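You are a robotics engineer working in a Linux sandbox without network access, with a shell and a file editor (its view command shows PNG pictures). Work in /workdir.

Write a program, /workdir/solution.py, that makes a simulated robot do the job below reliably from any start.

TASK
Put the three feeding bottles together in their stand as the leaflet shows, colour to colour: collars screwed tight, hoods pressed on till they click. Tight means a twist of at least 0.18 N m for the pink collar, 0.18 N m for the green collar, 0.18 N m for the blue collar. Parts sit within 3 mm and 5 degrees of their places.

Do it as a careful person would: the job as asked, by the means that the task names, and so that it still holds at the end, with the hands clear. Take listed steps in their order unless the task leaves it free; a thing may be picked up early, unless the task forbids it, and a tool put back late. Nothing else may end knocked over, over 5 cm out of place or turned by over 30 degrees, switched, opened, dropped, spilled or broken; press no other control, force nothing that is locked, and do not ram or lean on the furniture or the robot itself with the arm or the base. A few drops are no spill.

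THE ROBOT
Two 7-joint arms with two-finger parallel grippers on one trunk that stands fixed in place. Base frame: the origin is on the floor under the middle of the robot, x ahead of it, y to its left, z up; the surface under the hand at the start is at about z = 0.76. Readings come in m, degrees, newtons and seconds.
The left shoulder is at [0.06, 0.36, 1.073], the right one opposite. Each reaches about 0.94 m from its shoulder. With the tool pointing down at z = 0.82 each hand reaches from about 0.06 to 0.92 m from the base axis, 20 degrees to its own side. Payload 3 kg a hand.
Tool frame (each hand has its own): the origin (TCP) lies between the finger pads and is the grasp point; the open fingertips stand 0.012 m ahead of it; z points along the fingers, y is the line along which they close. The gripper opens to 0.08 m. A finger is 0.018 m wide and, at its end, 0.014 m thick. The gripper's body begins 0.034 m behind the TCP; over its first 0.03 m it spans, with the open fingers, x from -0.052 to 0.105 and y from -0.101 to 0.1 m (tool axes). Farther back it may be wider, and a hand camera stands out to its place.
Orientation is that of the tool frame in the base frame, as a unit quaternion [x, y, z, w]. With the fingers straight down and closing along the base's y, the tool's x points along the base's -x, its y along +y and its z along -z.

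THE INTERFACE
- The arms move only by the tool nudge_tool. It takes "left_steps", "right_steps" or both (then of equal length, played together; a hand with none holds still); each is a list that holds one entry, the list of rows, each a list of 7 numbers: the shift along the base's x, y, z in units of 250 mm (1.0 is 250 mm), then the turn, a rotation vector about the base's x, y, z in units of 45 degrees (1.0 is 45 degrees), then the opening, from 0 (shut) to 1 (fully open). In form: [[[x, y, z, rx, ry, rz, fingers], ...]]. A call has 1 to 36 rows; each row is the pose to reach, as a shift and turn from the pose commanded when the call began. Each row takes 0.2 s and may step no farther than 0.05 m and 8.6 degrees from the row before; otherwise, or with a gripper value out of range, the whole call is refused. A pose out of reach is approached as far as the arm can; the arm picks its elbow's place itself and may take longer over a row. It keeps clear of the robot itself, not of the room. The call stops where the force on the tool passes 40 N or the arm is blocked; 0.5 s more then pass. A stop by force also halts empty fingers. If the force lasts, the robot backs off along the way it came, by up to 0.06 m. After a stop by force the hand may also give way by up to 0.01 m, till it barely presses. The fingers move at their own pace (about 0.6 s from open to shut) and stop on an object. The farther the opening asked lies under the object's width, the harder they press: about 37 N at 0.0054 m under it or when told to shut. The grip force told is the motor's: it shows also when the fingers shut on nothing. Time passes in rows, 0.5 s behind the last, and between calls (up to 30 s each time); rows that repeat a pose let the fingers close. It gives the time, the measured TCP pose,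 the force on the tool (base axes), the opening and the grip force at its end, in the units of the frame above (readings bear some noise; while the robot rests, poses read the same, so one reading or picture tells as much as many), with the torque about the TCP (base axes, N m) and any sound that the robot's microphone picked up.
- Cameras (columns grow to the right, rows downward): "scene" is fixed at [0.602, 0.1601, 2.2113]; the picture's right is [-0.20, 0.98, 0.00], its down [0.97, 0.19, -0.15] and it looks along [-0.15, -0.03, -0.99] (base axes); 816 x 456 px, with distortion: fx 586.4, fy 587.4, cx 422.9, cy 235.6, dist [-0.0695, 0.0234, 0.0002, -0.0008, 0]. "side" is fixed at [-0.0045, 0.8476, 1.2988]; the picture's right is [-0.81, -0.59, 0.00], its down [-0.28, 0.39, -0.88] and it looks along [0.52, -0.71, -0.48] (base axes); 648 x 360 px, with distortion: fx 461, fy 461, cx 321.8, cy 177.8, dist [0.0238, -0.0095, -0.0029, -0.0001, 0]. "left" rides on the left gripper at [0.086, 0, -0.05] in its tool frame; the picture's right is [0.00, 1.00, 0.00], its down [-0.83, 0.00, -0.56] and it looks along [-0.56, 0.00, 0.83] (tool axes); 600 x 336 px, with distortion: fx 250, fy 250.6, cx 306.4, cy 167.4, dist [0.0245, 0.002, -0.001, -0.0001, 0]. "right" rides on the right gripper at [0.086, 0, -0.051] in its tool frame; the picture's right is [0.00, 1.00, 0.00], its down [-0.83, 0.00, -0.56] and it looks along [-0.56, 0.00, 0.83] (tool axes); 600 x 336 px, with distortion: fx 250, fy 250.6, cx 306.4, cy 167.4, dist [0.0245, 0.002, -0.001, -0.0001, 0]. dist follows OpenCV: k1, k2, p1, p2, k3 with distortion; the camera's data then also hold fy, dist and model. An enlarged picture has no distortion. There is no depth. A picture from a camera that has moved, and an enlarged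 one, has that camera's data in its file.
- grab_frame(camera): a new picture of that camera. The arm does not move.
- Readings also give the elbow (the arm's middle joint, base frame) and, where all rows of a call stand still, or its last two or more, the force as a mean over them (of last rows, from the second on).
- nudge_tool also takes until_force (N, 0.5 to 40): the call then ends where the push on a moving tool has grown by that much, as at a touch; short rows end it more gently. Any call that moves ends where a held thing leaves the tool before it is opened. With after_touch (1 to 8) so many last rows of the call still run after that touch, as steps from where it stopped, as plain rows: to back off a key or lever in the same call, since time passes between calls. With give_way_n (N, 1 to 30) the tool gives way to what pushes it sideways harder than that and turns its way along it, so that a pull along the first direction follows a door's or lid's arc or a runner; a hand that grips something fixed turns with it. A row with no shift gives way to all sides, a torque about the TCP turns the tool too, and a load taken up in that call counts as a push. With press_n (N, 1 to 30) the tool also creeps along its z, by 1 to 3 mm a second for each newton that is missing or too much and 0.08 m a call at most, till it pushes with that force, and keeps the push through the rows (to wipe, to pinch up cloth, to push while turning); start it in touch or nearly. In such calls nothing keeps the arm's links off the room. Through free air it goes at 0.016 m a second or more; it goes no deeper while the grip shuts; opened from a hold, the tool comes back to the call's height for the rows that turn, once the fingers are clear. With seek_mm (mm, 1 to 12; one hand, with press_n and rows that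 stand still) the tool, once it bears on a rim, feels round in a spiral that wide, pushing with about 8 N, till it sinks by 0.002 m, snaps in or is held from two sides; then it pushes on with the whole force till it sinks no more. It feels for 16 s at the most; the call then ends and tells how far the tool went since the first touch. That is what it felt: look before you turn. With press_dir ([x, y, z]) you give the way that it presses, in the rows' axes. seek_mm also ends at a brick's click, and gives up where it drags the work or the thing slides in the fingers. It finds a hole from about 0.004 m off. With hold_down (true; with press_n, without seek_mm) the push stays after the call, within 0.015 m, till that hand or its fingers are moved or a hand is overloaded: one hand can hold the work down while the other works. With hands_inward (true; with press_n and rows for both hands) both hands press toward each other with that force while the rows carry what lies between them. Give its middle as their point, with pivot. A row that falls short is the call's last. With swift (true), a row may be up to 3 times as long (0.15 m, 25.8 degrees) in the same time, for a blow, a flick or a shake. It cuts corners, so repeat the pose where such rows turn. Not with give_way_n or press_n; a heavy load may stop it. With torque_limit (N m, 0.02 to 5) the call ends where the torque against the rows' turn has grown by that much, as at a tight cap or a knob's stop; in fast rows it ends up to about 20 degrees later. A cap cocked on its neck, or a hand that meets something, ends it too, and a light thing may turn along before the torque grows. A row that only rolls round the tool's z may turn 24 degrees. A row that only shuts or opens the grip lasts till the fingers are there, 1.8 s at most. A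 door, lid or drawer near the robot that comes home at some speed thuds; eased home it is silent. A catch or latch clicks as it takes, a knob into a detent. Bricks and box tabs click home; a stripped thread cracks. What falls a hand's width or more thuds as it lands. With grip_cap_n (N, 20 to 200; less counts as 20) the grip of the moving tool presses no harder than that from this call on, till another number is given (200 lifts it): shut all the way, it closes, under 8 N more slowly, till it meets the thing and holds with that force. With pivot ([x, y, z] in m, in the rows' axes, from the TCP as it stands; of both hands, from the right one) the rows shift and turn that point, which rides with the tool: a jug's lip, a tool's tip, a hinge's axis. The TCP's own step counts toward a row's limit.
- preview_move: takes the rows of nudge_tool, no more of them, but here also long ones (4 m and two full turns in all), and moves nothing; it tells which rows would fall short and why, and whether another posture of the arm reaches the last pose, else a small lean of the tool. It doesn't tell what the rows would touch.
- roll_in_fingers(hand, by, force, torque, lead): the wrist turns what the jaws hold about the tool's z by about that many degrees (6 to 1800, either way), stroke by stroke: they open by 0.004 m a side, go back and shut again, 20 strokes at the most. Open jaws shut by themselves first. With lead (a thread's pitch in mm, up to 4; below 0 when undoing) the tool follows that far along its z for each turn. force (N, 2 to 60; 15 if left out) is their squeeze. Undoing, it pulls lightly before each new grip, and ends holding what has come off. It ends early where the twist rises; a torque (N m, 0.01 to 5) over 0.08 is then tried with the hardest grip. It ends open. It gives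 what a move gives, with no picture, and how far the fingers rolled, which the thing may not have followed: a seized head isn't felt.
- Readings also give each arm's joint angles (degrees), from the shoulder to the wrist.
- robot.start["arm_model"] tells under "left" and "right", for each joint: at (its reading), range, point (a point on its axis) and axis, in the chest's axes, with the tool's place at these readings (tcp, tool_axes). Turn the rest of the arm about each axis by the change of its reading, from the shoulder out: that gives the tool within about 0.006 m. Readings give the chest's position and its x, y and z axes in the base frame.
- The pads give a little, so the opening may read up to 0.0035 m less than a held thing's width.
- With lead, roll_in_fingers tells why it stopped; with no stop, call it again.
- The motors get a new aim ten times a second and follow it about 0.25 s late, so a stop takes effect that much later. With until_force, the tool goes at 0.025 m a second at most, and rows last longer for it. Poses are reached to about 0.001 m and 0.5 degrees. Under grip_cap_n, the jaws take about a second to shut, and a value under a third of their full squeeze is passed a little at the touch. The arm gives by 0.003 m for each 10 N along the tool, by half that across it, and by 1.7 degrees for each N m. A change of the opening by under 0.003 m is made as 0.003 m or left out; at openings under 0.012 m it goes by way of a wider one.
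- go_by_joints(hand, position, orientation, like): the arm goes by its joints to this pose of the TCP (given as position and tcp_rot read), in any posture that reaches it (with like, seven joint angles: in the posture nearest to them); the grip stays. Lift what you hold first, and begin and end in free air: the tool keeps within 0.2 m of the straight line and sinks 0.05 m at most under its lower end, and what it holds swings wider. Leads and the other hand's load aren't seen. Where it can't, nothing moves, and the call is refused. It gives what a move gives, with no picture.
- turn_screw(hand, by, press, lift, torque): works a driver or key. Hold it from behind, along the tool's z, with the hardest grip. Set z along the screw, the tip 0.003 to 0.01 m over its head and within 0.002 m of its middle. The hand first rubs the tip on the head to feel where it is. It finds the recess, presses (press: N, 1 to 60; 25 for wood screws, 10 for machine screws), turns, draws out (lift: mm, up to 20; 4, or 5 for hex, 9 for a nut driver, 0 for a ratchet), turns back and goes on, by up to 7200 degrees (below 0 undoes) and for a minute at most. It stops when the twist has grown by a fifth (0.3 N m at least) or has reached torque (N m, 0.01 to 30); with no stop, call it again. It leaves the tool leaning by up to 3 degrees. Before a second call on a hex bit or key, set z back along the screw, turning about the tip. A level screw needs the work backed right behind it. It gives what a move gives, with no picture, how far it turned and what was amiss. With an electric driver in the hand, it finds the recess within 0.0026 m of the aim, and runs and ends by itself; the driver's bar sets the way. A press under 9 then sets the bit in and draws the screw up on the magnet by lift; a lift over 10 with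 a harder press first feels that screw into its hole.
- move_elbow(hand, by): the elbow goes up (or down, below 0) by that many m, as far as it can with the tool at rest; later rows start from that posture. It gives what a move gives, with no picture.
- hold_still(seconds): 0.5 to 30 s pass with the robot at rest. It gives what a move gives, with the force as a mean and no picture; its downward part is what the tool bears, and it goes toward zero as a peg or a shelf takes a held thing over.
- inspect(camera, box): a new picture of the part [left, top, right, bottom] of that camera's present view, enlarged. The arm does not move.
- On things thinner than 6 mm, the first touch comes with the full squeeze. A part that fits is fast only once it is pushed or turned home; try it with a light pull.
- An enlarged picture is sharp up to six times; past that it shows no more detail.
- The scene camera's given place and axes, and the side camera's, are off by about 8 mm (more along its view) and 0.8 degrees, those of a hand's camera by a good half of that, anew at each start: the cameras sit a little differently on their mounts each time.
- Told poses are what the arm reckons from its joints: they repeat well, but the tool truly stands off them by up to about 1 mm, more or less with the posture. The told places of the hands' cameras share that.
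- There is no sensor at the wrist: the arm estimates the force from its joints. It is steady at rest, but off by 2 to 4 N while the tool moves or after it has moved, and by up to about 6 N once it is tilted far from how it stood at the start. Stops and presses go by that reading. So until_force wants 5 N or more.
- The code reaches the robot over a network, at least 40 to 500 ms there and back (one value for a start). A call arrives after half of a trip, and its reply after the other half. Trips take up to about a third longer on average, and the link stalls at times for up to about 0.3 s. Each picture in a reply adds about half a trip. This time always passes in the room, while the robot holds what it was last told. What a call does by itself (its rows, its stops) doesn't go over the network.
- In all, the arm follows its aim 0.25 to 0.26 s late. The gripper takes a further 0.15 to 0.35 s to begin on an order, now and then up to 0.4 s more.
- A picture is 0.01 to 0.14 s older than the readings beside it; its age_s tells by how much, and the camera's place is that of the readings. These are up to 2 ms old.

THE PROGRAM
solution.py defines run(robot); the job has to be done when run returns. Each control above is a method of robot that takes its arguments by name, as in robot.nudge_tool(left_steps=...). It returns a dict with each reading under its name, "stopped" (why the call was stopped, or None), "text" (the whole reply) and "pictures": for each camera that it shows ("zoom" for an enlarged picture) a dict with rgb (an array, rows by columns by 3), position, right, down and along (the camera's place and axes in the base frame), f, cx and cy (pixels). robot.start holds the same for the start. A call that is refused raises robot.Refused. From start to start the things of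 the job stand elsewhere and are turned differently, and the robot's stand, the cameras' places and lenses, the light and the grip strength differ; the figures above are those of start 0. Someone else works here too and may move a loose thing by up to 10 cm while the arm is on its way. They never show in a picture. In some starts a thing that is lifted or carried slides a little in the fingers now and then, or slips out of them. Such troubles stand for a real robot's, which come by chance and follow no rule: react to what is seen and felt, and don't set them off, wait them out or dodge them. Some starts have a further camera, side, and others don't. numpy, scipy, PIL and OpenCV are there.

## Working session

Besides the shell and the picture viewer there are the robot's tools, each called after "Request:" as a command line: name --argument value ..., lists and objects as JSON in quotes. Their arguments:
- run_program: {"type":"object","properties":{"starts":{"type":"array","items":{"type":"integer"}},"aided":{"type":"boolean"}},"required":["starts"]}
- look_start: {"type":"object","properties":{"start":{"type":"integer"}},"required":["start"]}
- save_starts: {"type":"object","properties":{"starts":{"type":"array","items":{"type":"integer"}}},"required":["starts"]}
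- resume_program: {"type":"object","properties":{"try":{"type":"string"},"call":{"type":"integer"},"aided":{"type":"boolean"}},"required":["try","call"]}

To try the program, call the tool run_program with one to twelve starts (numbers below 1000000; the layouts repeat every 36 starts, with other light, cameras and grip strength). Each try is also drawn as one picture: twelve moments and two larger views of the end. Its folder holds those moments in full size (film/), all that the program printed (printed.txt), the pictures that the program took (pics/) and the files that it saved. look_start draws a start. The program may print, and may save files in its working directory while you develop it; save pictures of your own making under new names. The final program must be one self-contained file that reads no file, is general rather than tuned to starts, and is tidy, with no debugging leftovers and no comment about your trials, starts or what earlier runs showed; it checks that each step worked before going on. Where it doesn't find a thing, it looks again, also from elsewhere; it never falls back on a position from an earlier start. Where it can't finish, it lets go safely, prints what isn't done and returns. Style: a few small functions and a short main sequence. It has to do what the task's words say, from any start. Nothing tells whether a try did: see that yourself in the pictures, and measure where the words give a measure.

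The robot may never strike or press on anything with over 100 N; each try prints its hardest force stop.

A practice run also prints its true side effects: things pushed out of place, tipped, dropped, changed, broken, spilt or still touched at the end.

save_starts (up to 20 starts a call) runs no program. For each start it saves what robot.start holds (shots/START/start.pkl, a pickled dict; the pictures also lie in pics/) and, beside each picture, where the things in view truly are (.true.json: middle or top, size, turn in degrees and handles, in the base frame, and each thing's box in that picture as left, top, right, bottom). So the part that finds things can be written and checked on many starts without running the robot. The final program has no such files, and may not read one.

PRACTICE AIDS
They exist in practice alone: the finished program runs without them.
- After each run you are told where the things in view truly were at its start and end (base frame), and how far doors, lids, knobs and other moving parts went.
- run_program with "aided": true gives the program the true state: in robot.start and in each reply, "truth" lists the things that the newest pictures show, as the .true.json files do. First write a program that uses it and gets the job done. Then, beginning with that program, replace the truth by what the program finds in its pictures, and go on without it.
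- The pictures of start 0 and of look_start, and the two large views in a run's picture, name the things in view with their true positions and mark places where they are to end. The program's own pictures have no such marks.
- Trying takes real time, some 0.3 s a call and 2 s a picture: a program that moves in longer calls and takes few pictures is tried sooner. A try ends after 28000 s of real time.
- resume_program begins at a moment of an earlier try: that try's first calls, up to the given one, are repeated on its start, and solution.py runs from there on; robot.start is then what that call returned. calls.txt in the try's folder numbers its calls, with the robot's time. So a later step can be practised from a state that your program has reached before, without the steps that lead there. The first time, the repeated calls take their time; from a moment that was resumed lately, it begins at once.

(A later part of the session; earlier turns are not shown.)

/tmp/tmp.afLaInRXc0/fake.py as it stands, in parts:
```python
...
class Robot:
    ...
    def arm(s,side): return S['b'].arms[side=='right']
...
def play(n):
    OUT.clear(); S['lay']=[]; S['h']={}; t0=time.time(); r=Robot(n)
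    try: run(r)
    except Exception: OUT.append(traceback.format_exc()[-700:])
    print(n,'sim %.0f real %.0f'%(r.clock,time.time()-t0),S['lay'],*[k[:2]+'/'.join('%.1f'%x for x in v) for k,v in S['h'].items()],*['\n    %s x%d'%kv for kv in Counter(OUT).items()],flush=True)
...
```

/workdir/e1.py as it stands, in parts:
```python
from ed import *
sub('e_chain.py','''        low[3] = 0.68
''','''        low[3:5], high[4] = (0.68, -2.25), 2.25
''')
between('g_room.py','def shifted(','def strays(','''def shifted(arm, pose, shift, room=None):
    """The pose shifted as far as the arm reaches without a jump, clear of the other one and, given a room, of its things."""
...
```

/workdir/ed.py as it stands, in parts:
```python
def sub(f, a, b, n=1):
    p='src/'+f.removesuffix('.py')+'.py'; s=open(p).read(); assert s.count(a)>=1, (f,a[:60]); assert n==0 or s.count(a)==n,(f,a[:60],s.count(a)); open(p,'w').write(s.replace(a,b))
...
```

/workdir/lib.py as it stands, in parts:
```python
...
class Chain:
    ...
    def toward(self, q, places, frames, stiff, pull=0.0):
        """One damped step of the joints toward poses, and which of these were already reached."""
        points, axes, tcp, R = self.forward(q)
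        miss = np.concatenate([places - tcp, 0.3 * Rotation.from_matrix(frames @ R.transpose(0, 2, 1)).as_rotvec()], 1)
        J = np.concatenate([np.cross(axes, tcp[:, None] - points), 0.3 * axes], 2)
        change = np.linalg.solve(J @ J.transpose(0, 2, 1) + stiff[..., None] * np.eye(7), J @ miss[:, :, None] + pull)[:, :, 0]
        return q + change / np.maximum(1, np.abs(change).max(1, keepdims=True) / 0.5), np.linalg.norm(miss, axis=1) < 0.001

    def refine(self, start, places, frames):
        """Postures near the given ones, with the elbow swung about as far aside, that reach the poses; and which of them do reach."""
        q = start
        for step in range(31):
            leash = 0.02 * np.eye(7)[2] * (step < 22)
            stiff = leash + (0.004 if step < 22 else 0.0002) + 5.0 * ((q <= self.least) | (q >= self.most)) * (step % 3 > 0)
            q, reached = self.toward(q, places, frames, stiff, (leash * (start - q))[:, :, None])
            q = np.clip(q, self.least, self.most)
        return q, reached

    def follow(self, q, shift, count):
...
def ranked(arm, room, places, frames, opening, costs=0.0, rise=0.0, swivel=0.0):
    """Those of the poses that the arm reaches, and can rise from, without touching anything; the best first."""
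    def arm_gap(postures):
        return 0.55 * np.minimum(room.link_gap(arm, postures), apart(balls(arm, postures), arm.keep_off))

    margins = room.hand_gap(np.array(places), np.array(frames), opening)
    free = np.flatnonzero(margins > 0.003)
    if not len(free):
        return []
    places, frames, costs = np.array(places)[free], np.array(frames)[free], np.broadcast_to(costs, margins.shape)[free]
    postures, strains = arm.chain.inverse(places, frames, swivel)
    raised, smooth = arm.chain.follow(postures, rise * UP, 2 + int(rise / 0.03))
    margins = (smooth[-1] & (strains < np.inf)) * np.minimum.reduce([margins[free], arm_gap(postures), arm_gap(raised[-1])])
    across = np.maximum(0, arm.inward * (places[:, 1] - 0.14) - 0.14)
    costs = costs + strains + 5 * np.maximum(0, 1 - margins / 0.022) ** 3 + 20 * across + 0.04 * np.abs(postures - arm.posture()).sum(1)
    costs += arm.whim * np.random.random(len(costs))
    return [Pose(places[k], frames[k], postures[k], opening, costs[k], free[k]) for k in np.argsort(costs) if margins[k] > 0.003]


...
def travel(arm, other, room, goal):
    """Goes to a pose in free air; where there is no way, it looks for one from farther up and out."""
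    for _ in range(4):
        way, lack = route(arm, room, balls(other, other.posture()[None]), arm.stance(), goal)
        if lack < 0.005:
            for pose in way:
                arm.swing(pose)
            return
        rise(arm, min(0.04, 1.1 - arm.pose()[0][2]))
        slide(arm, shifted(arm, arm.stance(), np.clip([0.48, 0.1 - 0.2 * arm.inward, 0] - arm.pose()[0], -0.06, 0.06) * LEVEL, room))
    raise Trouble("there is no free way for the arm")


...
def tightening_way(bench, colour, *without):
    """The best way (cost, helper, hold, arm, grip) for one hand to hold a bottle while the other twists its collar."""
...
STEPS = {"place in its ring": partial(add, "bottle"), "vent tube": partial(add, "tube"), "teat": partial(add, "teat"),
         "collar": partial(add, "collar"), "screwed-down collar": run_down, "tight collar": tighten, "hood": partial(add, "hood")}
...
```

```bash
cd /workdir && cat src/c_view.py src/d_find.py; cat t38.py fk.sh mk.sh mkdrop.sh dev_drop.py
```

```text
TABLE_MIDDLE = np.dstack([*np.mgrid[0.36:0.6:0.004, -0.35:0.6:0.004], np.full((60, 238), TABLE)])


def chroma(rgb):
    logs = np.log(cv2.GaussianBlur(rgb.astype(np.float32), (0, 0), 0.9) + 6)
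    return logs[..., [0, 2]] - logs[..., 1:2]


def wood_chroma(rgb, pixels):
    """Colour of the table top, the commonest among the pixels that are not overexposed; all other colours are judged against it."""
    values = sample(np.dstack([chroma(rgb), np.float32(rgb.max(2))]), pixels, (np.nan,) * 3).reshape(-1, 3)
    values = values[values[:, 2] <= max(246, np.nanpercentile(values[:, 2], 20)), :2]
    wood = values[KDTree(values).query_ball_point(values[::20], 0.04, return_length=True).argmax() * 20]
    for _ in range(3):
        wood = values[np.linalg.norm(values - wood, axis=1) < 0.04].mean(0)
    return wood


def tints(rgb, wood):
    """For each colour a picture that is about 1 or more where it shows and 0 elsewhere."""
    red, blue = np.moveaxis(chroma(rgb) - wood, -1, 0)
    warm, pale = 0.86 * red + 0.5 * blue, 0.86 * blue - 0.5 * red
    wedges = {"pink": (warm - 0.04, 1.5 * (0.48 - pale), 3 * pale + 0.1),
              "green": (-warm - 0.05, 1.5 * (0.5 - pale), 3 * pale + 0.15),
              "blue": (pale - 0.29, 2.5 * (0.17 - warm), 2 * warm + 1.1),
              "purple": (warm - 0.08, 1.5 * (pale - 0.33)),
              "amber": (-1.4 * pale - 0.04, warm + 0.45),
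              "white": (1.1 * pale - 0.04, 2 * (0.5 - pale), 0.4 - 2 * np.abs(warm)),
              "wood": (0.4 - 2.5 * np.hypot(warm, pale),)}
    return {name: np.maximum(0, np.minimum.reduce(wedge)) / np.float32(0.2) for name, wedge in wedges.items()}


def sample(image, pixels, outside=0.0):
    return cv2.remap(image, np.float32(pixels), None, cv2.INTER_LINEAR, borderMode=cv2.BORDER_CONSTANT, borderValue=outside)


def paint(image, corners, value):
    cv2.fillConvexPoly(image, cv2.convexHull(np.int32(np.clip(corners, -8000, 8000) * 8)), value, shift=3)


class View:
    """A picture of a hand's camera; mount is that camera's error (shift and turn along its own axes)."""

    def __init__(self, picture, wood, mount):
        self.told = np.array(picture["position"]), np.array([picture[k] for k in ("right", "down", "along")]).T
        self.f, self.centre = picture["f"], np.array([picture["cx"], picture["cy"]])
        self.remount(mount)
        self.wood = wood_chroma(picture["rgb"], self.project(TABLE_MIDDLE)) if wood is None else wood
        self.hues = np.float32(picture["rgb"] - 0.75 * picture["rgb"].mean(2, keepdims=True))
        self.tints = tints(picture["rgb"], self.wood)
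        self.clear = np.ones(picture["rgb"].shape[:2], np.float32)

    def remount(self, mount):
        eye, axes = self.told
        self.eye, self.axes = eye + axes @ mount[:3], axes @ turn(mount[3:])

    def project(self, points):
        local = (points - self.eye) @ self.axes
        return self.centre + self.f * local[..., :2] / np.maximum(local[..., 2:], 0.01)

    def hiding(self, pieces):
        """The view with all that these pieces cover marked as unseen."""
        view, clear = copy.copy(self), np.ones_like(self.clear)
        for piece in pieces:
            paint(clear, self.project(piece), 0)
        view.clear = self.clear * cv2.erode(clear, np.ones((9, 9)))
        return view

    def within(self, place, frame):
        """The whole view, in a frame at this pose."""
        view = copy.copy(self)
        view.eye, view.axes, view.clear = (self.eye - place) @ frame, frame.T @ self.axes, np.ones_like(self.clear)
        return view

    def outline(self, thing):
        """Points on the thing's outline (base frame) and the outward normals there (in the picture)."""
        points, normals, hulls = [], [], []
        for piece in thing.pieces():
            hull = cv2.convexHull(np.float32(self.project(piece)), returnPoints=False).ravel()
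            corners = piece[np.append(hull, hull[0])]
            sides = np.diff(self.project(corners), axis=0)
            lengths = np.linalg.norm(sides, axis=1) + 1e-9
            outward = sides[:, ::-1] * [1, -1] / lengths[:, None]
            stops = np.arange(0, lengths.sum(), max(2.0, lengths.sum() / 150))
            side, part = np.divmod(np.interp(stops, np.append(0, lengths.cumsum()), np.arange(len(corners))) * 0.999999, 1)
            side = side.astype(int)
            points.append(corners[side] + part[:, None] * (corners[side + 1] - corners[side]))
            normals.append(outward[side])
            hulls.append((outward, (outward * self.project(corners[1:])).sum(1)))
        points, normals = np.vstack(points), np.vstack(normals)
        beside = self.project(points) + 0.2 * normals
        free = np.all([(beside @ outward.T > bounds).any(1) for outward, bounds in hulls], 0)
        return points[free], normals[free]

    def edges(self, thing, reach):
        """For the outline's points in view: the pixels to the edge that shows (nan if none), and how a shift changes that."""
        points, normals = self.outline(thing)
        pixels, normals = self.project(points)[:, None], normals[:, None]
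        steps = np.arange(-reach - 3, reach + 2.1, 0.5)[:, None]
        tint = sample(self.tints[thing.colour], pixels + steps * normals, np.nan)
        drop = np.nan_to_num(tint[:, :-6] - tint[:, 6:])
        best = np.nan_to_num(np.minimum(drop, 1.5) - tint[:, 6:] - 0.4 * (steps[3:-3, 0] / reach) ** 2, nan=-9).argmax(1)
        across = steps[3 + best, None] + np.arange(-2.5, 4.1, 0.5)[:, None]
        colours = sample(self.hues, pixels + across * normals)
        colours = colours - colours[:, -2:].mean(1, keepdims=True)
        inner = colours[:, :2].mean(1, keepdims=True)
        cover = np.clip((colours * inner).sum(2) / ((inner ** 2).sum(2) + 1), 0, 1)
        gaps = np.where(drop[np.arange(len(best)), best] > 0.25, across[:, 0, 0] - 0.25 + 0.5 * cover.sum(1), np.nan)
        local = (points - self.eye) @ self.axes
        pulls = np.c_[normals[:, 0], -(normals[:, 0] * local[:, :2]).sum(1) / local[:, 2]] * self.f / local[:, 2:] @ self.axes.T
        seen = sample(self.clear, pixels + [[-3], [3]] * normals).min(1) > 0.99
        return points[seen], gaps[seen], pulls[seen]


SLIDES = (0.01, 0.01, 0, 0, 0, 0.1)
FLOATS = (0.01, 0.01, 0.005, 0.1, 0.1, 0.1)
SWINGS = (0.005, 0.001, 0.005, 0, 0.1, 0)
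SHIFTS = (0.005, 0.001, 0.005, 0, 0, 0)
SINKS = (0, 0.001, 0.005, 0, 0, 0)
MOUNT = (0.004, 0.004, 0.008, 0.008, 0.008, 0.008)


def fit(things, views, freedom=SLIDES, reach=0.008, mount=None):
    """Moves things as one body till their outlines lie on the edges seen; given a camera's mount, refines that as well."""
    spread = np.append(freedom, np.zeros(6) if mount is None else MOUNT)
    for span in np.geomspace(reach, 0.0015, 5):
        pivot, rows, misses, scales = things[0].middle(), [], [], []
        for view, thing in itertools.product(views, things):
            detail = view.f / np.linalg.norm(thing.middle() - view.eye)
            points, gaps, pulls = view.edges(thing, max(2, round(span * detail)))
            rows.append(np.c_[pulls, np.cross(points - pivot, pulls), -pulls @ view.axes, -np.cross(points - view.eye, pulls) @ view.axes])
            misses.append(gaps)
            scales.append(np.full(len(gaps), max(0.7, span * detail / 4)))
        rows, misses, scales = np.vstack(rows) * spread, np.nan_to_num(np.concatenate(misses), nan=1e3), np.concatenate(scales)
        step, known = np.zeros(12), np.append(np.zeros(6), np.zeros(6) if mount is None else mount / MOUNT)
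        for width in (8, 6, 4, 3, 3):
            weights = np.maximum(0, 1 - ((misses - rows @ step) / (width * scales)) ** 2) ** 2 / (3 * scales) ** 2
            step = np.linalg.solve(rows.T * weights @ rows + np.eye(12), rows.T @ (weights * misses) - known)
        left, step = misses - rows @ step, step * spread
        things = [thing.moved(step[:3], turn(step[3:6]), pivot) for thing in things]
        if mount is not None:
            mount += step[6:]
            for view in views:
                view.remount(mount)
    match = (np.abs(left) < 2 * scales).sum() / max(len(left), 30)
    return [replace(thing, match=match) for thing in things]
CELL = 0.004
CORNER = np.array([0.05, -0.7])
GRID = CORNER + CELL * np.moveaxis(np.mgrid[:270, :390], 0, -1)


def overhead(views, colour, z):
    """Map of how surely the views show a colour at height z."""
    total, count = 0, 0.3
    for view in views:
        pixels = view.project(np.dstack([GRID, np.full(GRID.shape[:2], z)]))
        total = total + sample(np.minimum(view.tints[colour], 1) * view.clear, pixels)
        count = count + sample(view.clear, pixels)
    return total / count


def footprint(thing, shape, corner):
    mask = np.zeros(shape, np.float32)
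    for piece in thing.pieces():
        paint(mask, (piece[:, 1::-1] - corner[::-1]) / CELL, 1)
    return mask


def likeness(seen, thing):
    """Map of how well the thing's footprint, shifted there from the origin, fits a colour map."""
    half = int(np.abs(np.vstack(thing.pieces())[:, :2]).max() / CELL) + 6
    inside = footprint(thing, (2 * half + 1,) * 2, np.full(2, -half * CELL))
    around = cv2.dilate(inside, np.ones((9, 9))) - cv2.dilate(inside, np.ones((3, 3)))
    return cv2.filter2D(seen, -1, inside / inside.sum() - 0.6 * around / around.sum(), borderType=cv2.BORDER_CONSTANT)


def find_stand(views):
    """The three rings, in a row on their white plate."""
    maps = {colour: likeness(overhead(views, colour, TABLE + 0.025), Thing("ring", colour, np.zeros(3), np.eye(3))) for colour in COLOURS}
    white, guesses = overhead(views, "white", TABLE + 0.01), []
    for yaw in range(0, 180, 4):
        frame, offsets = turn(np.radians(yaw) * UP), np.outer((-1, 0, 1), 0.086 * heading(yaw))
        plate = likeness(white, Thing("stand", "white", np.zeros(3), frame))
        for order in itertools.permutations(COLOURS):
            score = plate + 2 * np.minimum.reduce([np.roll(maps[c], -np.int32(np.round(o[:2] / CELL)), (0, 1)) for c, o in zip(order, offsets)])
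            middle = np.append(GRID.reshape(-1, 2)[score.argmax()], TABLE)
            guesses.append((score.max(), [Thing("ring", c, middle + o, frame) for c, o in zip(order, offsets)]))
    guesses.sort(key=lambda guess: -guess[0])
    found = []
    while guesses and len(found) < 3:
        found.append(fit(guesses[0][1], views, reach=0.015))
        guesses = [guess for guess in guesses if np.linalg.norm(guess[1][1].place - guesses[0][1][1].place) > 0.03]
    return max(found, key=lambda rings: rings[0].match)


def find_table(views):
    """Lowest and highest corner of the table top, which stands in a corner of the room."""
    wood = overhead(views, "wood", TABLE) > 0.4
    back = np.flatnonzero(wood.sum(1) * CELL > 0.25).max()
    right = np.flatnonzero(wood[back - 80:back].mean(0) > 0.4).min()
    x, y = GRID[back, right]
    return np.array([x - 0.55, y]), np.array([x, y + 1.1])


def resting(kind, colour, leans, yaws, floor=TABLE):
    """The thing with its middle over the origin and lying on a floor, in each of these attitudes (degrees)."""
    things = [Thing(kind, colour, np.zeros(3), Rotation.from_euler("ZY", angles, degrees=True).as_matrix())
              for angles in itertools.product(yaws, leans)]
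    return [replace(t, place=np.append(-t.middle()[:2], floor - np.vstack(t.pieces())[:, 2].min())) for t in things]


def find(views, attitudes, allowed, freedom=SLIDES, tries=6, height=None):
    """Fits of a thing at the likeliest allowed places, either way round; the best first."""
    seen = overhead(views, attitudes[0].colour, height or attitudes[0].middle()[2])
    scores = np.array([likeness(seen, attitude) for attitude in attitudes])
    peaks, found = scores.max(0) * allowed, []
    for _ in range(tries):
        if peaks.max() > 0.12:
            row, column = np.unravel_index(peaks.argmax(), peaks.shape)
            best = scores[:, row, column].argmax()
            for k in {best, (best + len(attitudes) // 2) % len(attitudes)} if attitudes[0].colour in COLOURS else {best}:
                found += fit([replace(attitudes[k], place=attitudes[k].place + np.append(GRID[row, column], 0))], views, freedom, 0.014)
            cv2.circle(peaks, (int(column), int(row)), 8, 0, -1)
    return sorted(found, key=lambda thing: -thing.match)


def revised(part, views):
    """The part, propped up if it fits far better so; a collar loses by the table that shows where its ledge should be."""
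    if abs(part.frame[2, 2]) > 0.9999 and 0.3 < part.match < 0.85:
        propped, = fit([part], views, FLOATS)
        if propped.match > max(0.8, part.match + 0.12) and np.vstack(propped.pieces())[:, 2].min() > TABLE - 0.003:
            part = replace(propped, match=propped.match - 0.1)
    if part.kind == "collar":
        ledge = np.array(replace(part, kind="ledge").pieces())
        gaps = [[sample(image, view.project(ledge)).sum() for image in (view.clear * (view.tints[part.colour] < 0.3), view.clear)] for view in views]
        part.match -= min(0.3, 2 * np.sum(gaps, 0)[0] / (np.sum(gaps, 0)[1] + 1))
    return part


def overlap(one, other):
    """The share of the smaller of two things' footprints that lies in the larger."""
    masks = [footprint(thing, GRID.shape[:2], CORNER) for thing in (one, other)]
    return (masks[0] * masks[1]).sum() / max(1, min(mask.sum() for mask in masks))
import os; os.environ['T']='1'
import fake, lib, sys
from fake import *
from builtins import print
np.set_printoptions(suppress=True,linewidth=200)
class Stop(BaseException): pass
_tr=lib.travel
def travel(arm,other,room,goal):
    s=arm.stance()
    try: _tr(arm,other,room,goal)
    except Trouble:
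        print([f.name for f in traceback.extract_stack()][3:], arm.side,s.place.round(3),np.degrees(s.posture).round(),'->',arm.pose()[0].round(3),np.degrees(arm.posture()).round(),'goal',goal.place.round(3),np.degrees(goal.posture).round(),'other',other.pose()[0].round(3))
        P,g=arm.chain.follow(s.posture[None],.04*UP,9); print(np.degrees(P[:,0]).round(),g[:,0],arm.walls.link_gap(arm,P[:,0]),apart(balls(arm,P[:,0]),arm.keep_off))
        o=balls(other,other.posture()[None])
        for way in detours(arm,s,goal):
            Q=np.vstack([np.linspace(a.posture,b.posture,30) for a,b in zip([s,*way],way)])
            print([p.place.round(2).tolist() for p in way],'hand %.0f link %.0f other %.0f'%(1000*room.hand_gap(*arm.chain.forward(Q)[2:],arm.width()).min(),1000*room.link_gap(arm,Q).min(),1000*apart(balls(arm,Q),o).min()))
        raise Stop
lib.travel=travel
_tw=lib.tightening_way
def tw(b,c,*w):
    r=_tw(b,c,*w); print(c,round(r[0],1),*([r[1].side,r[2].place.round(3),np.degrees(r[2].posture).round(),r[2].frame[:,2].round(2)] if len(r)>1 else []),[r.place[:2].round(3).tolist() for r in b.rings()]); return r
lib.tightening_way=tw
try: play(int(sys.argv[1]))
except Stop: pass
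#!/bin/sh
# fk.sh layouts... (T=1 for tightening only); works on a copy of lib.py
export OMP_NUM_THREADS=1 OPENBLAS_NUM_THREADS=1 PYTHONPATH=/workdir:$PYTHONPATH
d=$(mktemp -d); cp lib.py fake.py $d
printf '%s\n' "$@" | xargs -P${P:-2} -n3 python3 $d/fake.py 2>&1 | sed -u "s/'work', //; s/, 'travel'//; s/'//g"
#!/bin/sh
# mk.sh [RUN CALL]: dev build; with RUN CALL resumes there and runs dev_stop.py
./build.sh lib.py
if [ -n "$1" ]; then (cat lib.py dev_log.py; python3 resume.py $1 $2; cat dev_resume.py dev_stop.py) > solution.py; else cat lib.py dev_log.py > solution.py; fi
python3 -c "import solution"
#!/bin/sh
# dev build with deliberate drops: mkdrop.sh '"bottle","tube"'
./build.sh lib.py; (cat lib.py dev_log.py; echo "DROP_KINDS = ($1,)"; cat dev_drop.py) > solution.py; python3 -c "import solution"


import random
_order2, _pick2 = Arm.order, pick
PLAN = {k: sorted(random.sample(range(3), DROP_KINDS.count(k))) for k in set(DROP_KINDS)}
DONE = set()
_line_up2 = line_up
def line_up(bench, arm, colour):
    k = arm.load.kind; key = (k, colour)
    STATE["drop"] = key not in DONE and COLOURS.index(colour) in PLAN.get(k, ()); DONE.add(key)
    try: return _line_up2(bench, arm, colour)
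    finally: STATE["drop"] = False
def order(self, control, **kw):
    if not (self.load and STATE.get("drop")): return _order2(self, control, **kw)
    low = np.vstack(self.held().pieces())[:, 2].min() - TABLE; key = self.side + "_steps"
    last = sys._getframe(2).f_code.co_name == "line_up" or sys._getframe(3).f_code.co_name == "line_up"
    if not last and random.random() > (0.1 if low < 0.05 else 0.3): return _order2(self, control, **kw)
    STATE["drop"] = False; lost, self.load = self.load, None; self.opening = self.width() + 0.003
    if control == "nudge_tool" and not last:
        rows = kw[key][0]; k = random.randrange(len(rows)); rows = [r[:6] + [self.opening / 0.08 * (i >= k - 2)] for i, r in enumerate(rows[:k + 2])]
        _order2(self, control, **{key: [rows]})
    self.jaws(self.opening)
    part = lost.placed(*self.pose()); say("DROP", lost, part.middle(), "lean %.0f" % part.lean()); print("DROP", lost, part.middle().round(2))
    raise Trouble(f"DROP {lost}")
Arm.order = order
```

```bash
cd /workdir && python3 - <<'E'
from ed import sub
sub('e_chain.py','''"""One damped step of the joints toward poses, and which of these were already reached."""''','''"""One damped step of the joints toward poses, and by how much these were missed before it."""''')
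sub('e_chain.py',"/ 0.5), np.linalg.norm(miss, axis=1) < 0.001","/ 0.5), np.linalg.norm(miss, axis=1)")
sub('e_chain.py',"q, reached = self.toward(q, places, frames, stiff,","q, miss = self.toward(q, places, frames, stiff,")
sub('e_chain.py',"return q, reached\n","return q, miss < 0.001\n")
sub('e_chain.py',"""            for _ in range(3):
                q, reached = self.toward(q, places + share * shift, frames, np.full(7, 0.0002))
            smooth.append(smooth[-1] & reached & (""","""            for _ in range(4):
                q, miss = self.toward(q, places + share * shift, frames, np.full(7, 0.0002))
            smooth.append(smooth[-1] & (miss < 0.003) & (""")
sub('g_room.py',"""    costs += arm.whim * np.random.random(len(costs))""","""    costs += 2 * np.maximum(0, np.abs(raised[-1] - postures).max(1) - 0.2 - 2.5 * rise) + arm.whim * np.random.random(len(costs))""")
E
./build.sh lib.py; (timeout 500 python3 t38.py 23 > v/t23.txt 2>&1 &) ; timeout 500 python3 -u t38.py 19 > v/t19.txt 2>&1; cat v/t23.txt v/t19.txt; cat fake.py
```

```text
blue 3.1 right [0.418 0.033 0.844] [136.  77. -60. 135.  79.   6.  24.] [ 0.82 -0.01 -0.57] [[0.433, 0.205], [0.431, 0.119], [0.429, 0.033]]
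blue 3.1 right [0.418 0.033 0.844] [136.  77. -60. 135.  79.   6.  24.] [ 0.82 -0.01 -0.57] [[0.433, 0.205], [0.431, 0.119], [0.429, 0.033]]
blue 3.1 right [0.418 0.033 0.844] [136.  77. -60. 135.  79.   6.  24.] [ 0.82 -0.01 -0.57] [[0.433, 0.205], [0.431, 0.119], [0.429, 0.033]]
blue 2.8 right [0.429 0.021 0.844] [  38.   19.    0.  136.  111.   43. -152.] [ 0.01  0.82 -0.57] [[0.433, 0.205], [0.431, 0.119], [0.429, 0.033]]
blue 2.6 right [0.429 0.021 0.844] [  38.   19.    0.  136.  111.   43. -152.] [ 0.01  0.82 -0.57] [[0.433, 0.205], [0.431, 0.119], [0.429, 0.033]]
blue 2.7 right [0.429 0.021 0.844] [  67.   22.  -29.  137.  114.   51. -149.] [ 0.01  0.82 -0.57] [[0.433, 0.205], [0.431, 0.119], [0.429, 0.033]]
blue 3.1 right [0.435 0.023 0.844] [  32.   26.    0.  126.   74.   58. -146.] [-0.4   0.72 -0.57] [[0.433, 0.205], [0.431, 0.119], [0.429, 0.033]]
blue 3.4 right [0.435 0.023 0.844] [  32.   26.    0.  126.   74.   58. -146.] [-0.4   0.72 -0.57] [[0.433, 0.205], [0.431, 0.119], [0.429, 0.033]]
blue 3.1 right [0.432 0.021 0.844] [  62.   25.  -29.  133.   97.   60. -148.] [-0.2   0.79 -0.57] [[0.433, 0.205], [0.431, 0.119], [0.429, 0.033]]
blue 3.3 right [0.432 0.021 0.844] [  35.   22.    0.  132.   91.   50. -148.] [-0.2   0.79 -0.57] [[0.433, 0.205], [0.431, 0.119], [0.429, 0.033]]
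blue 3.5 right [0.432 0.021 0.844] [  62.   25.  -29.  133.   97.   60. -148.] [-0.2   0.79 -0.57] [[0.433, 0.205], [0.431, 0.119], [0.429, 0.033]]
blue 3.3 right [0.432 0.021 0.844] [  35.   22.    0.  132.   91.   50. -148.] [-0.2   0.79 -0.57] [[0.433, 0.205], [0.431, 0.119], [0.429, 0.033]]
green 4.2 right [0.419 0.119 0.836] [127.  67. -61. 128.  31.   7.  61.] [ 0.77 -0.01 -0.64] [[0.433, 0.205], [0.431, 0.119], [0.429, 0.033]]
green 4.2 right [0.419 0.119 0.836] [127.  67. -61. 128.  31.   7.  61.] [ 0.77 -0.01 -0.64] [[0.433, 0.205], [0.431, 0.119], [0.429, 0.033]]
green 4.2 right [0.419 0.119 0.836] [127.  67. -61. 128.  31.   7.  61.] [ 0.77 -0.01 -0.64] [[0.433, 0.205], [0.431, 0.119], [0.429, 0.033]]
green 4.0 right [0.419 0.119 0.836] [127.  67. -61. 128.  31.   7.  61.] [ 0.77 -0.01 -0.64] [[0.433, 0.205], [0.431, 0.119], [0.429, 0.033]]
green 4.0 right [0.419 0.119 0.836] [127.  67. -61. 128.  31.   7.  61.] [ 0.77 -0.01 -0.64] [[0.433, 0.205], [0.431, 0.119], [0.429, 0.033]]
green 4.0 right [0.419 0.119 0.836] [127.  67. -61. 128.  31.   7.  61.] [ 0.77 -0.01 -0.64] [[0.433, 0.205], [0.431, 0.119], [0.429, 0.033]]
green 4.5 right [0.419 0.119 0.836] [127.  67. -61. 128.  31.   7.  61.] [ 0.77 -0.01 -0.64] [[0.433, 0.205], [0.431, 0.119], [0.429, 0.033]]
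green 4.1 right [0.419 0.119 0.836] [127.  67. -61. 128.  31.   7.  61.] [ 0.77 -0.01 -0.64] [[0.433, 0.205], [0.431, 0.119], [0.429, 0.033]]
green 4.5 right [0.419 0.119 0.836] [127.  67. -61. 128.  31.   7.  61.] [ 0.77 -0.01 -0.64] [[0.433, 0.205], [0.431, 0.119], [0.429, 0.033]]
green 4.2 right [0.419 0.119 0.836] [127.  67. -61. 128.  31.   7.  61.] [ 0.77 -0.01 -0.64] [[0.433, 0.205], [0.431, 0.119], [0.429, 0.033]]
green 4.2 right [0.419 0.119 0.836] [127.  67. -61. 128.  31.   7.  61.] [ 0.77 -0.01 -0.64] [[0.433, 0.205], [0.431, 0.119], [0.429, 0.033]]
green 4.9 right [0.419 0.119 0.836] [127.  67. -61. 128.  31.   7.  61.] [ 0.77 -0.01 -0.64] [[0.433, 0.205], [0.431, 0.119], [0.429, 0.033]]
green 4.8 right [0.419 0.119 0.836] [131.  73. -63. 125.  50.  12.  47.] [ 0.77 -0.01 -0.64] [[0.433, 0.205], [0.431, 0.119], [0.429, 0.033]]
green 5.2 right [0.419 0.119 0.844] [132.  75. -64. 127.  41.   9.  57.] [ 0.82 -0.01 -0.57] [[0.433, 0.205], [0.431, 0.119], [0.429, 0.033]]
green 5.3 right [0.419 0.119 0.836] [127.  67. -61. 128.  31.   7.  61.] [ 0.77 -0.01 -0.64] [[0.433, 0.205], [0.431, 0.119], [0.429, 0.033]]
green 5.5 right [0.419 0.119 0.836] [127.  67. -61. 128.  31.   7.  61.] [ 0.77 -0.01 -0.64] [[0.433, 0.205], [0.431, 0.119], [0.429, 0.033]]
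green 5.3 right [0.419 0.119 0.836] [127.  67. -61. 128.  31.   7.  61.] [ 0.77 -0.01 -0.64] [[0.433, 0.205], [0.431, 0.119], [0.429, 0.033]]
green 4.8 right [0.419 0.119 0.836] [127.  67. -61. 128.  31.   7.  61.] [ 0.77 -0.01 -0.64] [[0.433, 0.205], [0.431, 0.119], [0.429, 0.033]]
pink 2.4 right [0.421 0.205 0.844] [121.  67. -62. 113.  -3.  16.  91.] [ 0.82 -0.01 -0.57] [[0.433, 0.205], [0.431, 0.119], [0.429, 0.033]]
pink 2.4 right [0.421 0.205 0.844] [121.  67. -62. 113.  -3.  16.  91.] [ 0.82 -0.01 -0.57] [[0.433, 0.205], [0.431, 0.119], [0.429, 0.033]]
pink 2.8 left [0.43  0.217 0.844] [   6.    8.    0.  156.   98.   51. -160.] [ 0.2  -0.79 -0.57] [[0.433, 0.205], [0.431, 0.119], [0.429, 0.033]]
pink 2.7 left [0.43  0.217 0.844] [   6.    8.    0.  156.   98.   51. -160.] [ 0.2  -0.79 -0.57] [[0.433, 0.205], [0.431, 0.119], [0.429, 0.033]]
pink 2.9 left [0.433 0.217 0.844] [   3.   11.    0.  150.   79.   56. -158.] [-0.01 -0.82 -0.57] [[0.433, 0.205], [0.431, 0.119], [0.429, 0.033]]
pink 2.9 right [0.421 0.205 0.836] [122.  69. -61. 112.  16.  17.  74.] [ 0.77 -0.01 -0.64] [[0.433, 0.205], [0.431, 0.119], [0.429, 0.033]]
23 sim 1813 real 208 [] 
    Trouble: the fingers get no hold on the blue collar.(5, 'blue') x6 
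    l nudge ['recover', 'withdraw', 'back_off', 'slide'] room 17 other -26 x1 
    r nudge ['recover', 'withdraw', 'back_off', 'slide'] room 4 other 162 x1 
    l nudge ['recover', 'withdraw', 'back_off', 'slide'] room 29 other -17 x1 
    l nudge ['recover', 'withdraw', 'back_off', 'slide'] room 40 other -7 x1 
    Trouble: the fingers get no hold on the green collar.(5, 'green') x6 
    l nudge ['recover', 'withdraw', 'back_off', 'slide'] room 0 other -23 x1 
    r nudge ['recover', 'withdraw', 'back_off', 'slide'] room 0 other 91 x6 
    l nudge ['recover', 'withdraw', 'back_off', 'slide'] room 0 other -13 x1 
    l nudge ['recover', 'withdraw', 'back_off', 'slide'] room 4 other -3 x1 
    Trouble: the fingers get no hold on the pink collar.(5, 'pink') x6 
    l nudge ['recover', 'withdraw', 'back_off', 'slide'] room 0 other -26 x1 
    r nudge ['recover', 'withdraw', 'back_off', 'slide'] room 4 other 24 x2 
    l nudge ['recover', 'withdraw', 'back_off', 'slide'] room 0 other -17 x1 
    r nudge ['recover', 'withdraw', 'back_off', 'slide'] room 13 other -7 x1 
    r nudge ['recover', 'withdraw', 'back_off', 'rise', 'slide'] room 39 other -9 x1 
    r nudge ['recover', 'withdraw', 'back_off', 'slide'] room 0 other 30 x1 
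    Not done: the pink bottle lacks its tight collar and all that comes after.(5, 'pink') x1 
    Not done: the green bottle lacks its tight collar and all that comes after.(5, 'pink') x1 
    Not done: the blue bottle lacks its tight collar and all that comes after.(5, 'pink') x1
blue 2.3 right [0.462 0.199 0.844] [112.  75. -63.  90.   9.  52.  97.] [ 0.71 -0.41 -0.57] [[0.386, 0.045], [0.429, 0.119], [0.472, 0.193]]
blue 2.2 right [0.462 0.199 0.836] [112.  75. -63.  90.  15.  51.  93.] [ 0.66 -0.38 -0.64] [[0.386, 0.045], [0.429, 0.119], [0.472, 0.193]]
blue 2.3 right [0.462 0.199 0.844] [112.  75. -63.  90.   9.  52.  97.] [ 0.71 -0.41 -0.57] [[0.386, 0.045], [0.429, 0.119], [0.472, 0.193]]
blue 2.5 left [0.469 0.205 0.844] [   7.   12.    0.  150.   98.   50. -157.] [ 0.21 -0.79 -0.57] [[0.386, 0.045], [0.429, 0.119], [0.472, 0.193]]
blue 2.6 left [0.472 0.205 0.844] [   5.   15.    0.  144.   80.   56. -155.] [-0.   -0.82 -0.57] [[0.386, 0.045], [0.429, 0.119], [0.472, 0.193]]
blue 2.7 right [0.482 0.187 0.844] [  40.   56.    0.   73.   51.   82. -132.] [-0.71  0.41 -0.57] [[0.386, 0.045], [0.429, 0.119], [0.472, 0.193]]
green 2.7 right [0.419 0.125 0.836] [123.  66. -63. 113.  11.  41.  96.] [ 0.66 -0.38 -0.64] [[0.386, 0.045], [0.429, 0.119], [0.472, 0.193]]
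green 2.6 right [0.419 0.125 0.836] [123.  66. -63. 113.  11.  41.  96.] [ 0.66 -0.38 -0.64] [[0.386, 0.045], [0.429, 0.119], [0.472, 0.193]]
green 3.0 right [0.419 0.125 0.836] [123.  66. -63. 113.  11.  41.  96.] [ 0.66 -0.38 -0.64] [[0.386, 0.045], [0.429, 0.119], [0.472, 0.193]]
green 2.9 right [0.419 0.125 0.836] [123.  66. -63. 113.  11.  41.  96.] [ 0.66 -0.38 -0.64] [[0.386, 0.045], [0.429, 0.119], [0.472, 0.193]]
green 3.1 right [0.419 0.125 0.844] [124.  67. -63. 112.   4.  42. 101.] [ 0.71 -0.41 -0.57] [[0.386, 0.045], [0.429, 0.119], [0.472, 0.193]]
green 2.7 right [0.419 0.125 0.836] [123.  66. -63. 113.  11.  41.  96.] [ 0.66 -0.38 -0.64] [[0.386, 0.045], [0.429, 0.119], [0.472, 0.193]]
green 4.5 right [0.419 0.125 0.844] [118.  57. -57. 112. -13.  43. 112.] [ 0.71 -0.41 -0.57] [[0.386, 0.045], [0.429, 0.119], [0.472, 0.193]]
green 3.9 right [0.419 0.125 0.836] [114.  54. -54. 113. -13.  41. 111.] [ 0.66 -0.38 -0.64] [[0.386, 0.045], [0.429, 0.119], [0.472, 0.193]]
green 3.9 right [0.419 0.125 0.836] [123.  66. -63. 113.  11.  41.  96.] [ 0.66 -0.38 -0.64] [[0.386, 0.045], [0.429, 0.119], [0.472, 0.193]]
green 3.4 right [0.419 0.125 0.836] [123.  66. -63. 113.  11.  41.  96.] [ 0.66 -0.38 -0.64] [[0.386, 0.045], [0.429, 0.119], [0.472, 0.193]]
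green 3.8 right [0.419 0.125 0.844] [118.  57. -57. 112. -13.  43. 112.] [ 0.71 -0.41 -0.57] [[0.386, 0.045], [0.429, 0.119], [0.472, 0.193]]
green 3.9 right [0.419 0.125 0.836] [114.  54. -54. 113. -13.  41. 111.] [ 0.66 -0.38 -0.64] [[0.386, 0.045], [0.429, 0.119], [0.472, 0.193]]
pink inf [[0.386, 0.045], [0.429, 0.119], [0.472, 0.193]]
pink inf [[0.386, 0.045], [0.429, 0.119], [0.472, 0.193]]
pink inf [[0.386, 0.045], [0.429, 0.119], [0.472, 0.193]]
pink inf [[0.386, 0.045], [0.429, 0.119], [0.472, 0.193]]
pink inf [[0.386, 0.045], [0.429, 0.119], [0.472, 0.193]]
pink inf [[0.386, 0.045], [0.429, 0.119], [0.472, 0.193]]
pink inf [[0.386, 0.045], [0.429, 0.119], [0.472, 0.193]]
pink inf [[0.386, 0.045], [0.429, 0.119], [0.472, 0.193]]
pink inf [[0.386, 0.045], [0.429, 0.119], [0.472, 0.193]]
pink inf [[0.386, 0.045], [0.429, 0.119], [0.472, 0.193]]
pink inf [[0.386, 0.045], [0.429, 0.119], [0.472, 0.193]]
pink inf [[0.386, 0.045], [0.429, 0.119], [0.472, 0.193]]
pink 3.9 right [0.386 0.033 0.844] [  43.   17.    0.  141.  116.   42. -155.] [ 0.    0.82 -0.57] [[0.386, 0.045], [0.429, 0.119], [0.472, 0.193]]
pink inf [[0.386, 0.045], [0.429, 0.119], [0.472, 0.193]]
pink 3.8 right [0.376 0.051 0.844] [137.  66. -67. 130.  11.  36.  98.] [ 0.71 -0.41 -0.57] [[0.386, 0.045], [0.429, 0.119], [0.472, 0.193]]
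pink 3.6 right [0.386 0.033 0.844] [  43.   17.    0.  141.  116.   42. -155.] [ 0.    0.82 -0.57] [[0.386, 0.045], [0.429, 0.119], [0.472, 0.193]]
pink 4.2 right [0.386 0.033 0.844] [  72.   19.  -29.  141.  118.   49. -151.] [ 0.    0.82 -0.57] [[0.386, 0.045], [0.429, 0.119], [0.472, 0.193]]
pink 3.0 right [0.386 0.033 0.844] [  43.   17.    0.  141.  116.   42. -155.] [ 0.    0.82 -0.57] [[0.386, 0.045], [0.429, 0.119], [0.472, 0.193]]
19 sim 1508 real 324 [] 
    Trouble: the fingers get no hold on the blue collar.(5, 'blue') x6 
    l nudge ['recover', 'withdraw', 'back_off', 'slide'] room 16 other -26 x1 
    r nudge ['recover', 'withdraw', 'back_off', 'slide'] room 4 other 59 x2 
    l nudge ['recover', 'withdraw', 'back_off', 'slide'] room 25 other -13 x1 
    r nudge ['recover', 'withdraw', 'back_off', 'slide'] room 0 other 54 x1 
    l nudge ['recover', 'withdraw', 'back_off', 'slide'] room 31 other -7 x1 
    r nudge ['recover', 'withdraw', 'back_off', 'slide'] room 4 other 299 x1 
    Trouble: the fingers get no hold on the green collar.(5, 'green') x6 
    l nudge ['recover', 'withdraw', 'back_off', 'slide'] room 0 other -23 x1 
    r nudge ['recover', 'withdraw', 'back_off', 'slide'] room 0 other 40 x5 
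    l nudge ['recover', 'withdraw', 'back_off', 'slide'] room 0 other -13 x1 
    l nudge ['recover', 'withdraw', 'back_off', 'slide'] room 6 other -3 x1 
    r nudge ['recover', 'withdraw', 'back_off', 'slide'] room 0 other 30 x1 
    Trouble: no hand can hold the pink bottle.(5, 'pink') x4 
    Trouble: the fingers get no hold on the pink collar.(5, 'pink') x2 
    l nudge ['recover', 'withdraw', 'back_off', 'slide'] room 4 other -20 x1 
    l nudge ['recover', 'withdraw', 'back_off', 'slide'] room 16 other -17 x1 
    Not done: the pink bottle lacks its tight collar and all that comes after.(5, 'pink') x1 
    Not done: the green bottle lacks its tight collar and all that comes after.(5, 'pink') x1 
    Not done: the blue bottle lacks its tight collar and all that comes after.(5, 'pink') x1
"""kinematic fake robot: runs the planner over the stored layouts. python3 fake.py first last"""
import os, lib, truth, pickle, sys, time, traceback
from lib import *
LAY=pickle.load(open('layouts.pkl','rb'))
try: TABLES=pickle.load(open('tables.pkl','rb'))
except Exception: TABLES={}
OUT=[]; S={}
class Robot:
    class Refused(Exception): pass
    def __init__(s,n): s.start=truth.start(n); s.n=n; s.clock=0
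    def arm(s,side): return S['b'].arms[side=='right']
    def set(s,a,q):
        _,_,p,R=a.chain.forward(q[None]); a.readings.update({a.side+'_joint angles':np.degrees(q),a.side+'_position':p[0],a.side+'_tcp_rot':Rotation.from_matrix(R[0]).as_quat()})
    def check(s,a,path,what):
        b=S['b']; path=np.array(path); P,R=a.chain.forward(path)[2:]
        if a.load:
            pts=np.vstack(a.load.pieces())[::5]; low=np.array([(pts@r[2]).min()+p[2]-TABLE for p,r in zip(P,R)]); st=S['h'].setdefault(a.load.kind,np.zeros(3))
            for h,d in zip((low[1:]+low[:-1])/2,np.linalg.norm(np.diff(P,axis=0),axis=1)): st[int(h>.045)+int(h>.09)]+=d
        if any(f.name=='carry' for f in traceback.extract_stack()) and np.ptp(P[:,2])<.01: what='swing'
        ends=[P[0],P[-1]]+([P[k]+R[k]@a.load.place for k in (0,-1)] if a.load else [])
        near=lambda t,r: any(np.linalg.norm((t.middle()-e)[:2])<r for e in ends)
        out=[] if what=='swing' else [t for t in b.loose if near(t,.045 if t.kind=='tube' else .025)]+[t for st in b.stacks.values() if near(st[0],.04) for t in st]
        hold=any(f.name in('hold_bottle','tighten') for f in traceback.extract_stack()) and what!='swing'
        if hold: out+=[t for st in b.stacks.values() for t in st[1:]]
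        room=b.room(*out); m=room.margin(a,path,a.width(),a.load if what=='swing' or P[:,2].min()>.9 else None).min()
        o=b.other(a); mine,his=balls(a,path),balls(o,o.posture()[None]); g=apart(mine[:,:6] if hold else mine,his).min()
        if m<.005 or g<.0:
            OUT.append('%s %s %s room %.0f other %.0f'%(a.side[0],what,[f.name for f in traceback.extract_stack()][3:-4],m*1000,g*1000))
    def go_by_joints(s,hand,position,orientation,like):
        a=s.arm(hand); q=np.radians([like])
        for it in range(5): q,ok=a.chain.toward(q,np.array([position]),Rotation.from_quat([orientation]).as_matrix(),np.full(7,.0002))
        if not ok[0]: OUT.append('swing unreachable')
        s.check(a,np.linspace(a.posture(),q[0],24),'swing'); s.set(a,q[0]); s.clock+=3; return dict(stopped=None,text='')
    def nudge_tool(s,left_steps=None,right_steps=None,**o):
        a=s.arm('left' if left_steps else 'right'); rows=np.array((left_steps or right_steps)[0]); p,R=a.pose(); q=a.posture()[None]; path=[q[0]]; short=False
        d=np.diff(np.vstack([np.zeros(7),rows]),axis=0)
        if len(rows)>36 or np.linalg.norm(d[:,:3],axis=1).max()>.2 or np.linalg.norm(d[:,3:6],axis=1).max()*45>(24 if abs(R[2,2])>.999 and not d[:,3:5].any() else 8.6): raise s.Refused('rows')
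        if np.abs(rows[:,:6]).max()>1e-9:
          for r in rows[:-1] if len(rows)<8 or abs(rows[-1,5])>.5 else list(rows[:-2:2])+[rows[-1]]:
            for it in range(14):
                q,ok=a.chain.toward(q,(p+r[:3]*.25)[None],(turn(np.radians(r[3:6]*45))@R)[None],.0002+5.*((q<=a.chain.low+.02)|(q>=a.chain.high-.02))*(it%3>0)); q=np.clip(q,a.chain.low+.02,a.chain.high-.02)
                if ok[0]: break
            path.append(q[0]); short|=not ok[0]
          if short and np.linalg.norm(a.chain.forward(q)[2][0]-p-rows[-1,:3]*.25)>.0015: OUT.append('short %s %.0f mm'%([f.name for f in traceback.extract_stack()][3:-3],1000*np.linalg.norm(a.chain.forward(q)[2][0]-p-rows[-1,:3]*.25)))
          s.check(a,path,'nudge'); s.set(a,q[0])
        w=rows[-1,6]*.08
        if w==0:
            w=a.width()
            if 'grip_cap_n' in o:
                t=min([t for t in S['b'].loose]+[st[-1] for st in S['b'].stacks.values()],key=lambda t:np.linalg.norm((t.at(np.linspace(0,np.vstack(SHAPES[t.kind])[:,2].max(),12)[:,None])-p)[:,:2],axis=1).min())
                w=.0528 if t.kind=='collar' and .8<p[2]<.87 else HANDLING[t.kind].width
                if t.kind=='tube' and (p-t.place)@t.frame[:,2]<.075: w=.007
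        a.readings[a.side+'_gripper_width']=w; s.clock+=.2*len(rows)+1
        return dict(stopped=None,text='heard: snap' if 'press_n' in o else '')
_init=Bench.__init__
def init(s,r): _init(s,r); S['b']=s; S['n']=r.n; [r.set(a,a.posture()) for a in s.arms]
Bench.__init__=init
class V:
    def hiding(s,p): return s
Arm.look=lambda s,*t:V()
Arm.check_load=lambda s,v:True
lib.fit=lambda things,*a,**k:[replace(t,match=1.0) for t in things]
Bench.confirm=lambda s,a:V()
def note_furniture(s,v):
    if s.table: return
    L=LAY[S['n']]; s.fixtures=[Thing(**t) for t in L['fix']]; s.note_stand([Thing(**t) for t in L['rings']]); back=s.fixtures[0].place[0]+0.11
    s.table=(np.array([back-.55,(-.45 if TABLES[S['n']]<-.43 and S['n']!=12 else -.396)]),np.array([back,.68])); S['parts']=[Thing(**t) for t in L['parts']]
    for a in s.arms: a.walls=Room([],s.table)
Bench.note_furniture=note_furniture
def note_parts(s,v):
    if 'parts' in S:
        s.loose=S.pop('parts')
        if os.environ.get('L'):
            for k,p in enumerate(s.loose):
                if p.kind in os.environ['L'] and (p.colour in ('pink','amber')): s.loose[k]=settled(p.moved(0,turn(1.57*heading(S['n']*47+k*90)),p.middle()))
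        if os.environ.get('T'):
            l=foreseen(s,'collar'); s.stacks=l.stacks; s.loose=[p for p in s.loose if p.kind=='hood']; s.busy=(0,'pink')
            for st in s.stacks.values(): st[-1].worked=1
Bench.note_parts=note_parts; Bench.note_perched=lambda s,v:None
_cal=Bench.calibrate
def cal(s,a,v): _cal(s,a,v); a.mount+=1e-6
Bench.calibrate=cal
def twist(arm,helper):
    arm.press(25,-TWIST_STROKE,rows=15); release_collar(arm,TWIST_STROKE); return .6
lib.twist=twist
_ld=lib.lay_down
def lay_down(b,a):
    S['lay'].append(str(a.load)); _ld(b,a)
lib.lay_down=lay_down
lib.print=lambda s: OUT.append(s+str(S['b'].busy)) if 'tight at' not in s else None
def play(n):
    OUT.clear(); S['lay']=[]; S['h']={}; t0=time.time(); r=Robot(n)
    try: run(r)
    except Exception: OUT.append(traceback.format_exc()[-700:])
    print(n,'sim %.0f real %.0f'%(r.clock,time.time()-t0),S['lay'],*[k[:2]+'/'.join('%.1f'%x for x in v) for k,v in S['h'].items()],*['\n    %s x%d'%kv for kv in Counter(OUT).items()],flush=True)
if os.environ.get('T'): del STEPS['hood']
if __name__=='__main__':
    for n in map(int,sys.argv[1:]): play(n)
```

```bash
cd /workdir && sed -i 's/q,ok=a.chain.toward(\(.*\)np.full(7,.0002))$/q,ok=a.chain.toward(\1np.full(7,.0002)); ok=ok<.001/; s/; q=np.clip(q,a.chain.low+.02,a.chain.high-.02)$/; q=np.clip(q,a.chain.low+.02,a.chain.high-.02); ok=ok<.001/' fake.py && grep -n "toward" fake.py && cat > t39.py <<'E'
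import os; os.environ['T']='1'
import fake, lib, sys
from fake import *
from builtins import print
np.set_printoptions(suppress=True,linewidth=200)
class Stop(BaseException): pass
_r=lib.route
def route(arm,room,others,start,goal):
    t=time.time(); r=_r(arm,room,others,start,goal)
    if any(f.name=='tightening_way' for f in traceback.extract_stack()): print('  ',arm.side,goal.place.round(3),np.degrees(goal.posture).round(),'lack %.0f'%(1000*r[1]),'%.2f s'%(time.time()-t))
    return r
lib.route=route
def tighten(b,c):
    print(lib.tightening_way(b,sys.argv[2])[0]); raise Stop
lib.STEPS['tight collar']=tighten
try: play(int(sys.argv[1]))
except Stop: pass
E
timeout 500 python3 -u t39.py 19 pink
```

```text
31:        for it in range(5): q,ok=a.chain.toward(q,np.array([position]),Rotation.from_quat([orientation]).as_matrix(),np.full(7,.0002)); ok=ok<.001
41:                q,ok=a.chain.toward(q,(p+r[:3]*.25)[None],(turn(np.radians(r[3:6]*45))@R)[None],.0002+5.*((q<=a.chain.low+.02)|(q>=a.chain.high-.02))*(it%3>0)); q=np.clip(q,a.chain.low+.02,a.chain.high-.02); ok=ok<.001
   right [0.341 0.045 0.967] [160.  64. -83. 150.  36.  14.  53.] lack 10 0.61 s
   left [0.343 0.033 0.913] [160.  70. -76. 155.  40.  22.  65.] lack 4 0.62 s
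   right [0.341 0.045 0.967] [159.  58. -85. 152.  18.  12.  66.] lack 10 0.58 s
   right [0.343 0.056 0.967] [157.  69. -85. 141.  26.  33.  71.] lack 10 0.59 s
   left [0.343 0.033 0.904] [160.  72. -74. 155.  45.  22.  63.] lack 28 0.66 s
   left [0.347 0.022 0.967] [159.  71. -87. 147.  25.  43.  77.] lack 10 0.62 s
   right [0.341 0.045 0.967] [160.  64. -83. 150.  36.  14.  53.] lack 10 0.66 s
   right [0.341 0.045 0.967] [160.  64. -83. 150.  36.  14.  53.] lack 10 0.61 s
   left [0.345 0.033 0.926] [160.  64. -81. 156.  37.  22.  62.] lack 2 0.56 s
   right [0.343 0.045 0.962] [159.  69. -82. 147.  54.  22.  38.] lack 10 0.57 s
   left [0.345 0.033 0.926] [160.  67. -80. 155.  43.  24.  58.] lack 2 0.62 s
   left [0.349 0.023 0.962] [158.  65. -88. 147.  24.  42.  77.] lack 10 0.58 s
   left [0.349 0.023 0.962] [158.  67. -88. 147.  26.  42.  75.] lack 10 0.57 s
   left [0.347 0.022 0.967] [159.  73. -87. 146.  27.  44.  75.] lack 10 0.61 s
   right [0.343 0.045 0.962] [158.  64. -83. 148.  46.  18.  43.] lack 10 0.57 s
   left [0.343 0.033 0.913] [160.  70. -76. 155.  40.  22.  65.] lack 4 0.63 s
   right [0.341 0.045 0.967] [159.  58. -85. 152.  18.  12.  66.] lack 10 0.60 s
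   left [0.343 0.033 0.913] [160.  70. -76. 155.  40.  22.  65.] lack 4 0.59 s
   right [0.341 0.045 0.967] [159.  58. -85. 152.  18.  12.  66.] lack 10 0.58 s
   left [0.341 0.045 0.967] [143.  33. -64. 144. 116. -28. -36.] lack 10 0.56 s
   right [0.343 0.056 0.967] [157.  69. -85. 141.  26.  33.  71.] lack 10 0.60 s
   right [0.343 0.056 0.967] [157.  69. -85. 141.  26.  33.  71.] lack 10 0.54 s
   left [0.343 0.033 0.904] [160.  72. -74. 155.  45.  22.  63.] lack 28 0.59 s
   left [0.347 0.022 0.967] [159.  71. -87. 147.  25.  43.  77.] lack 10 0.56 s
   right [0.341 0.045 0.967] [160.  64. -83. 150.  36.  14.  53.] lack 10 0.57 s
inf
```

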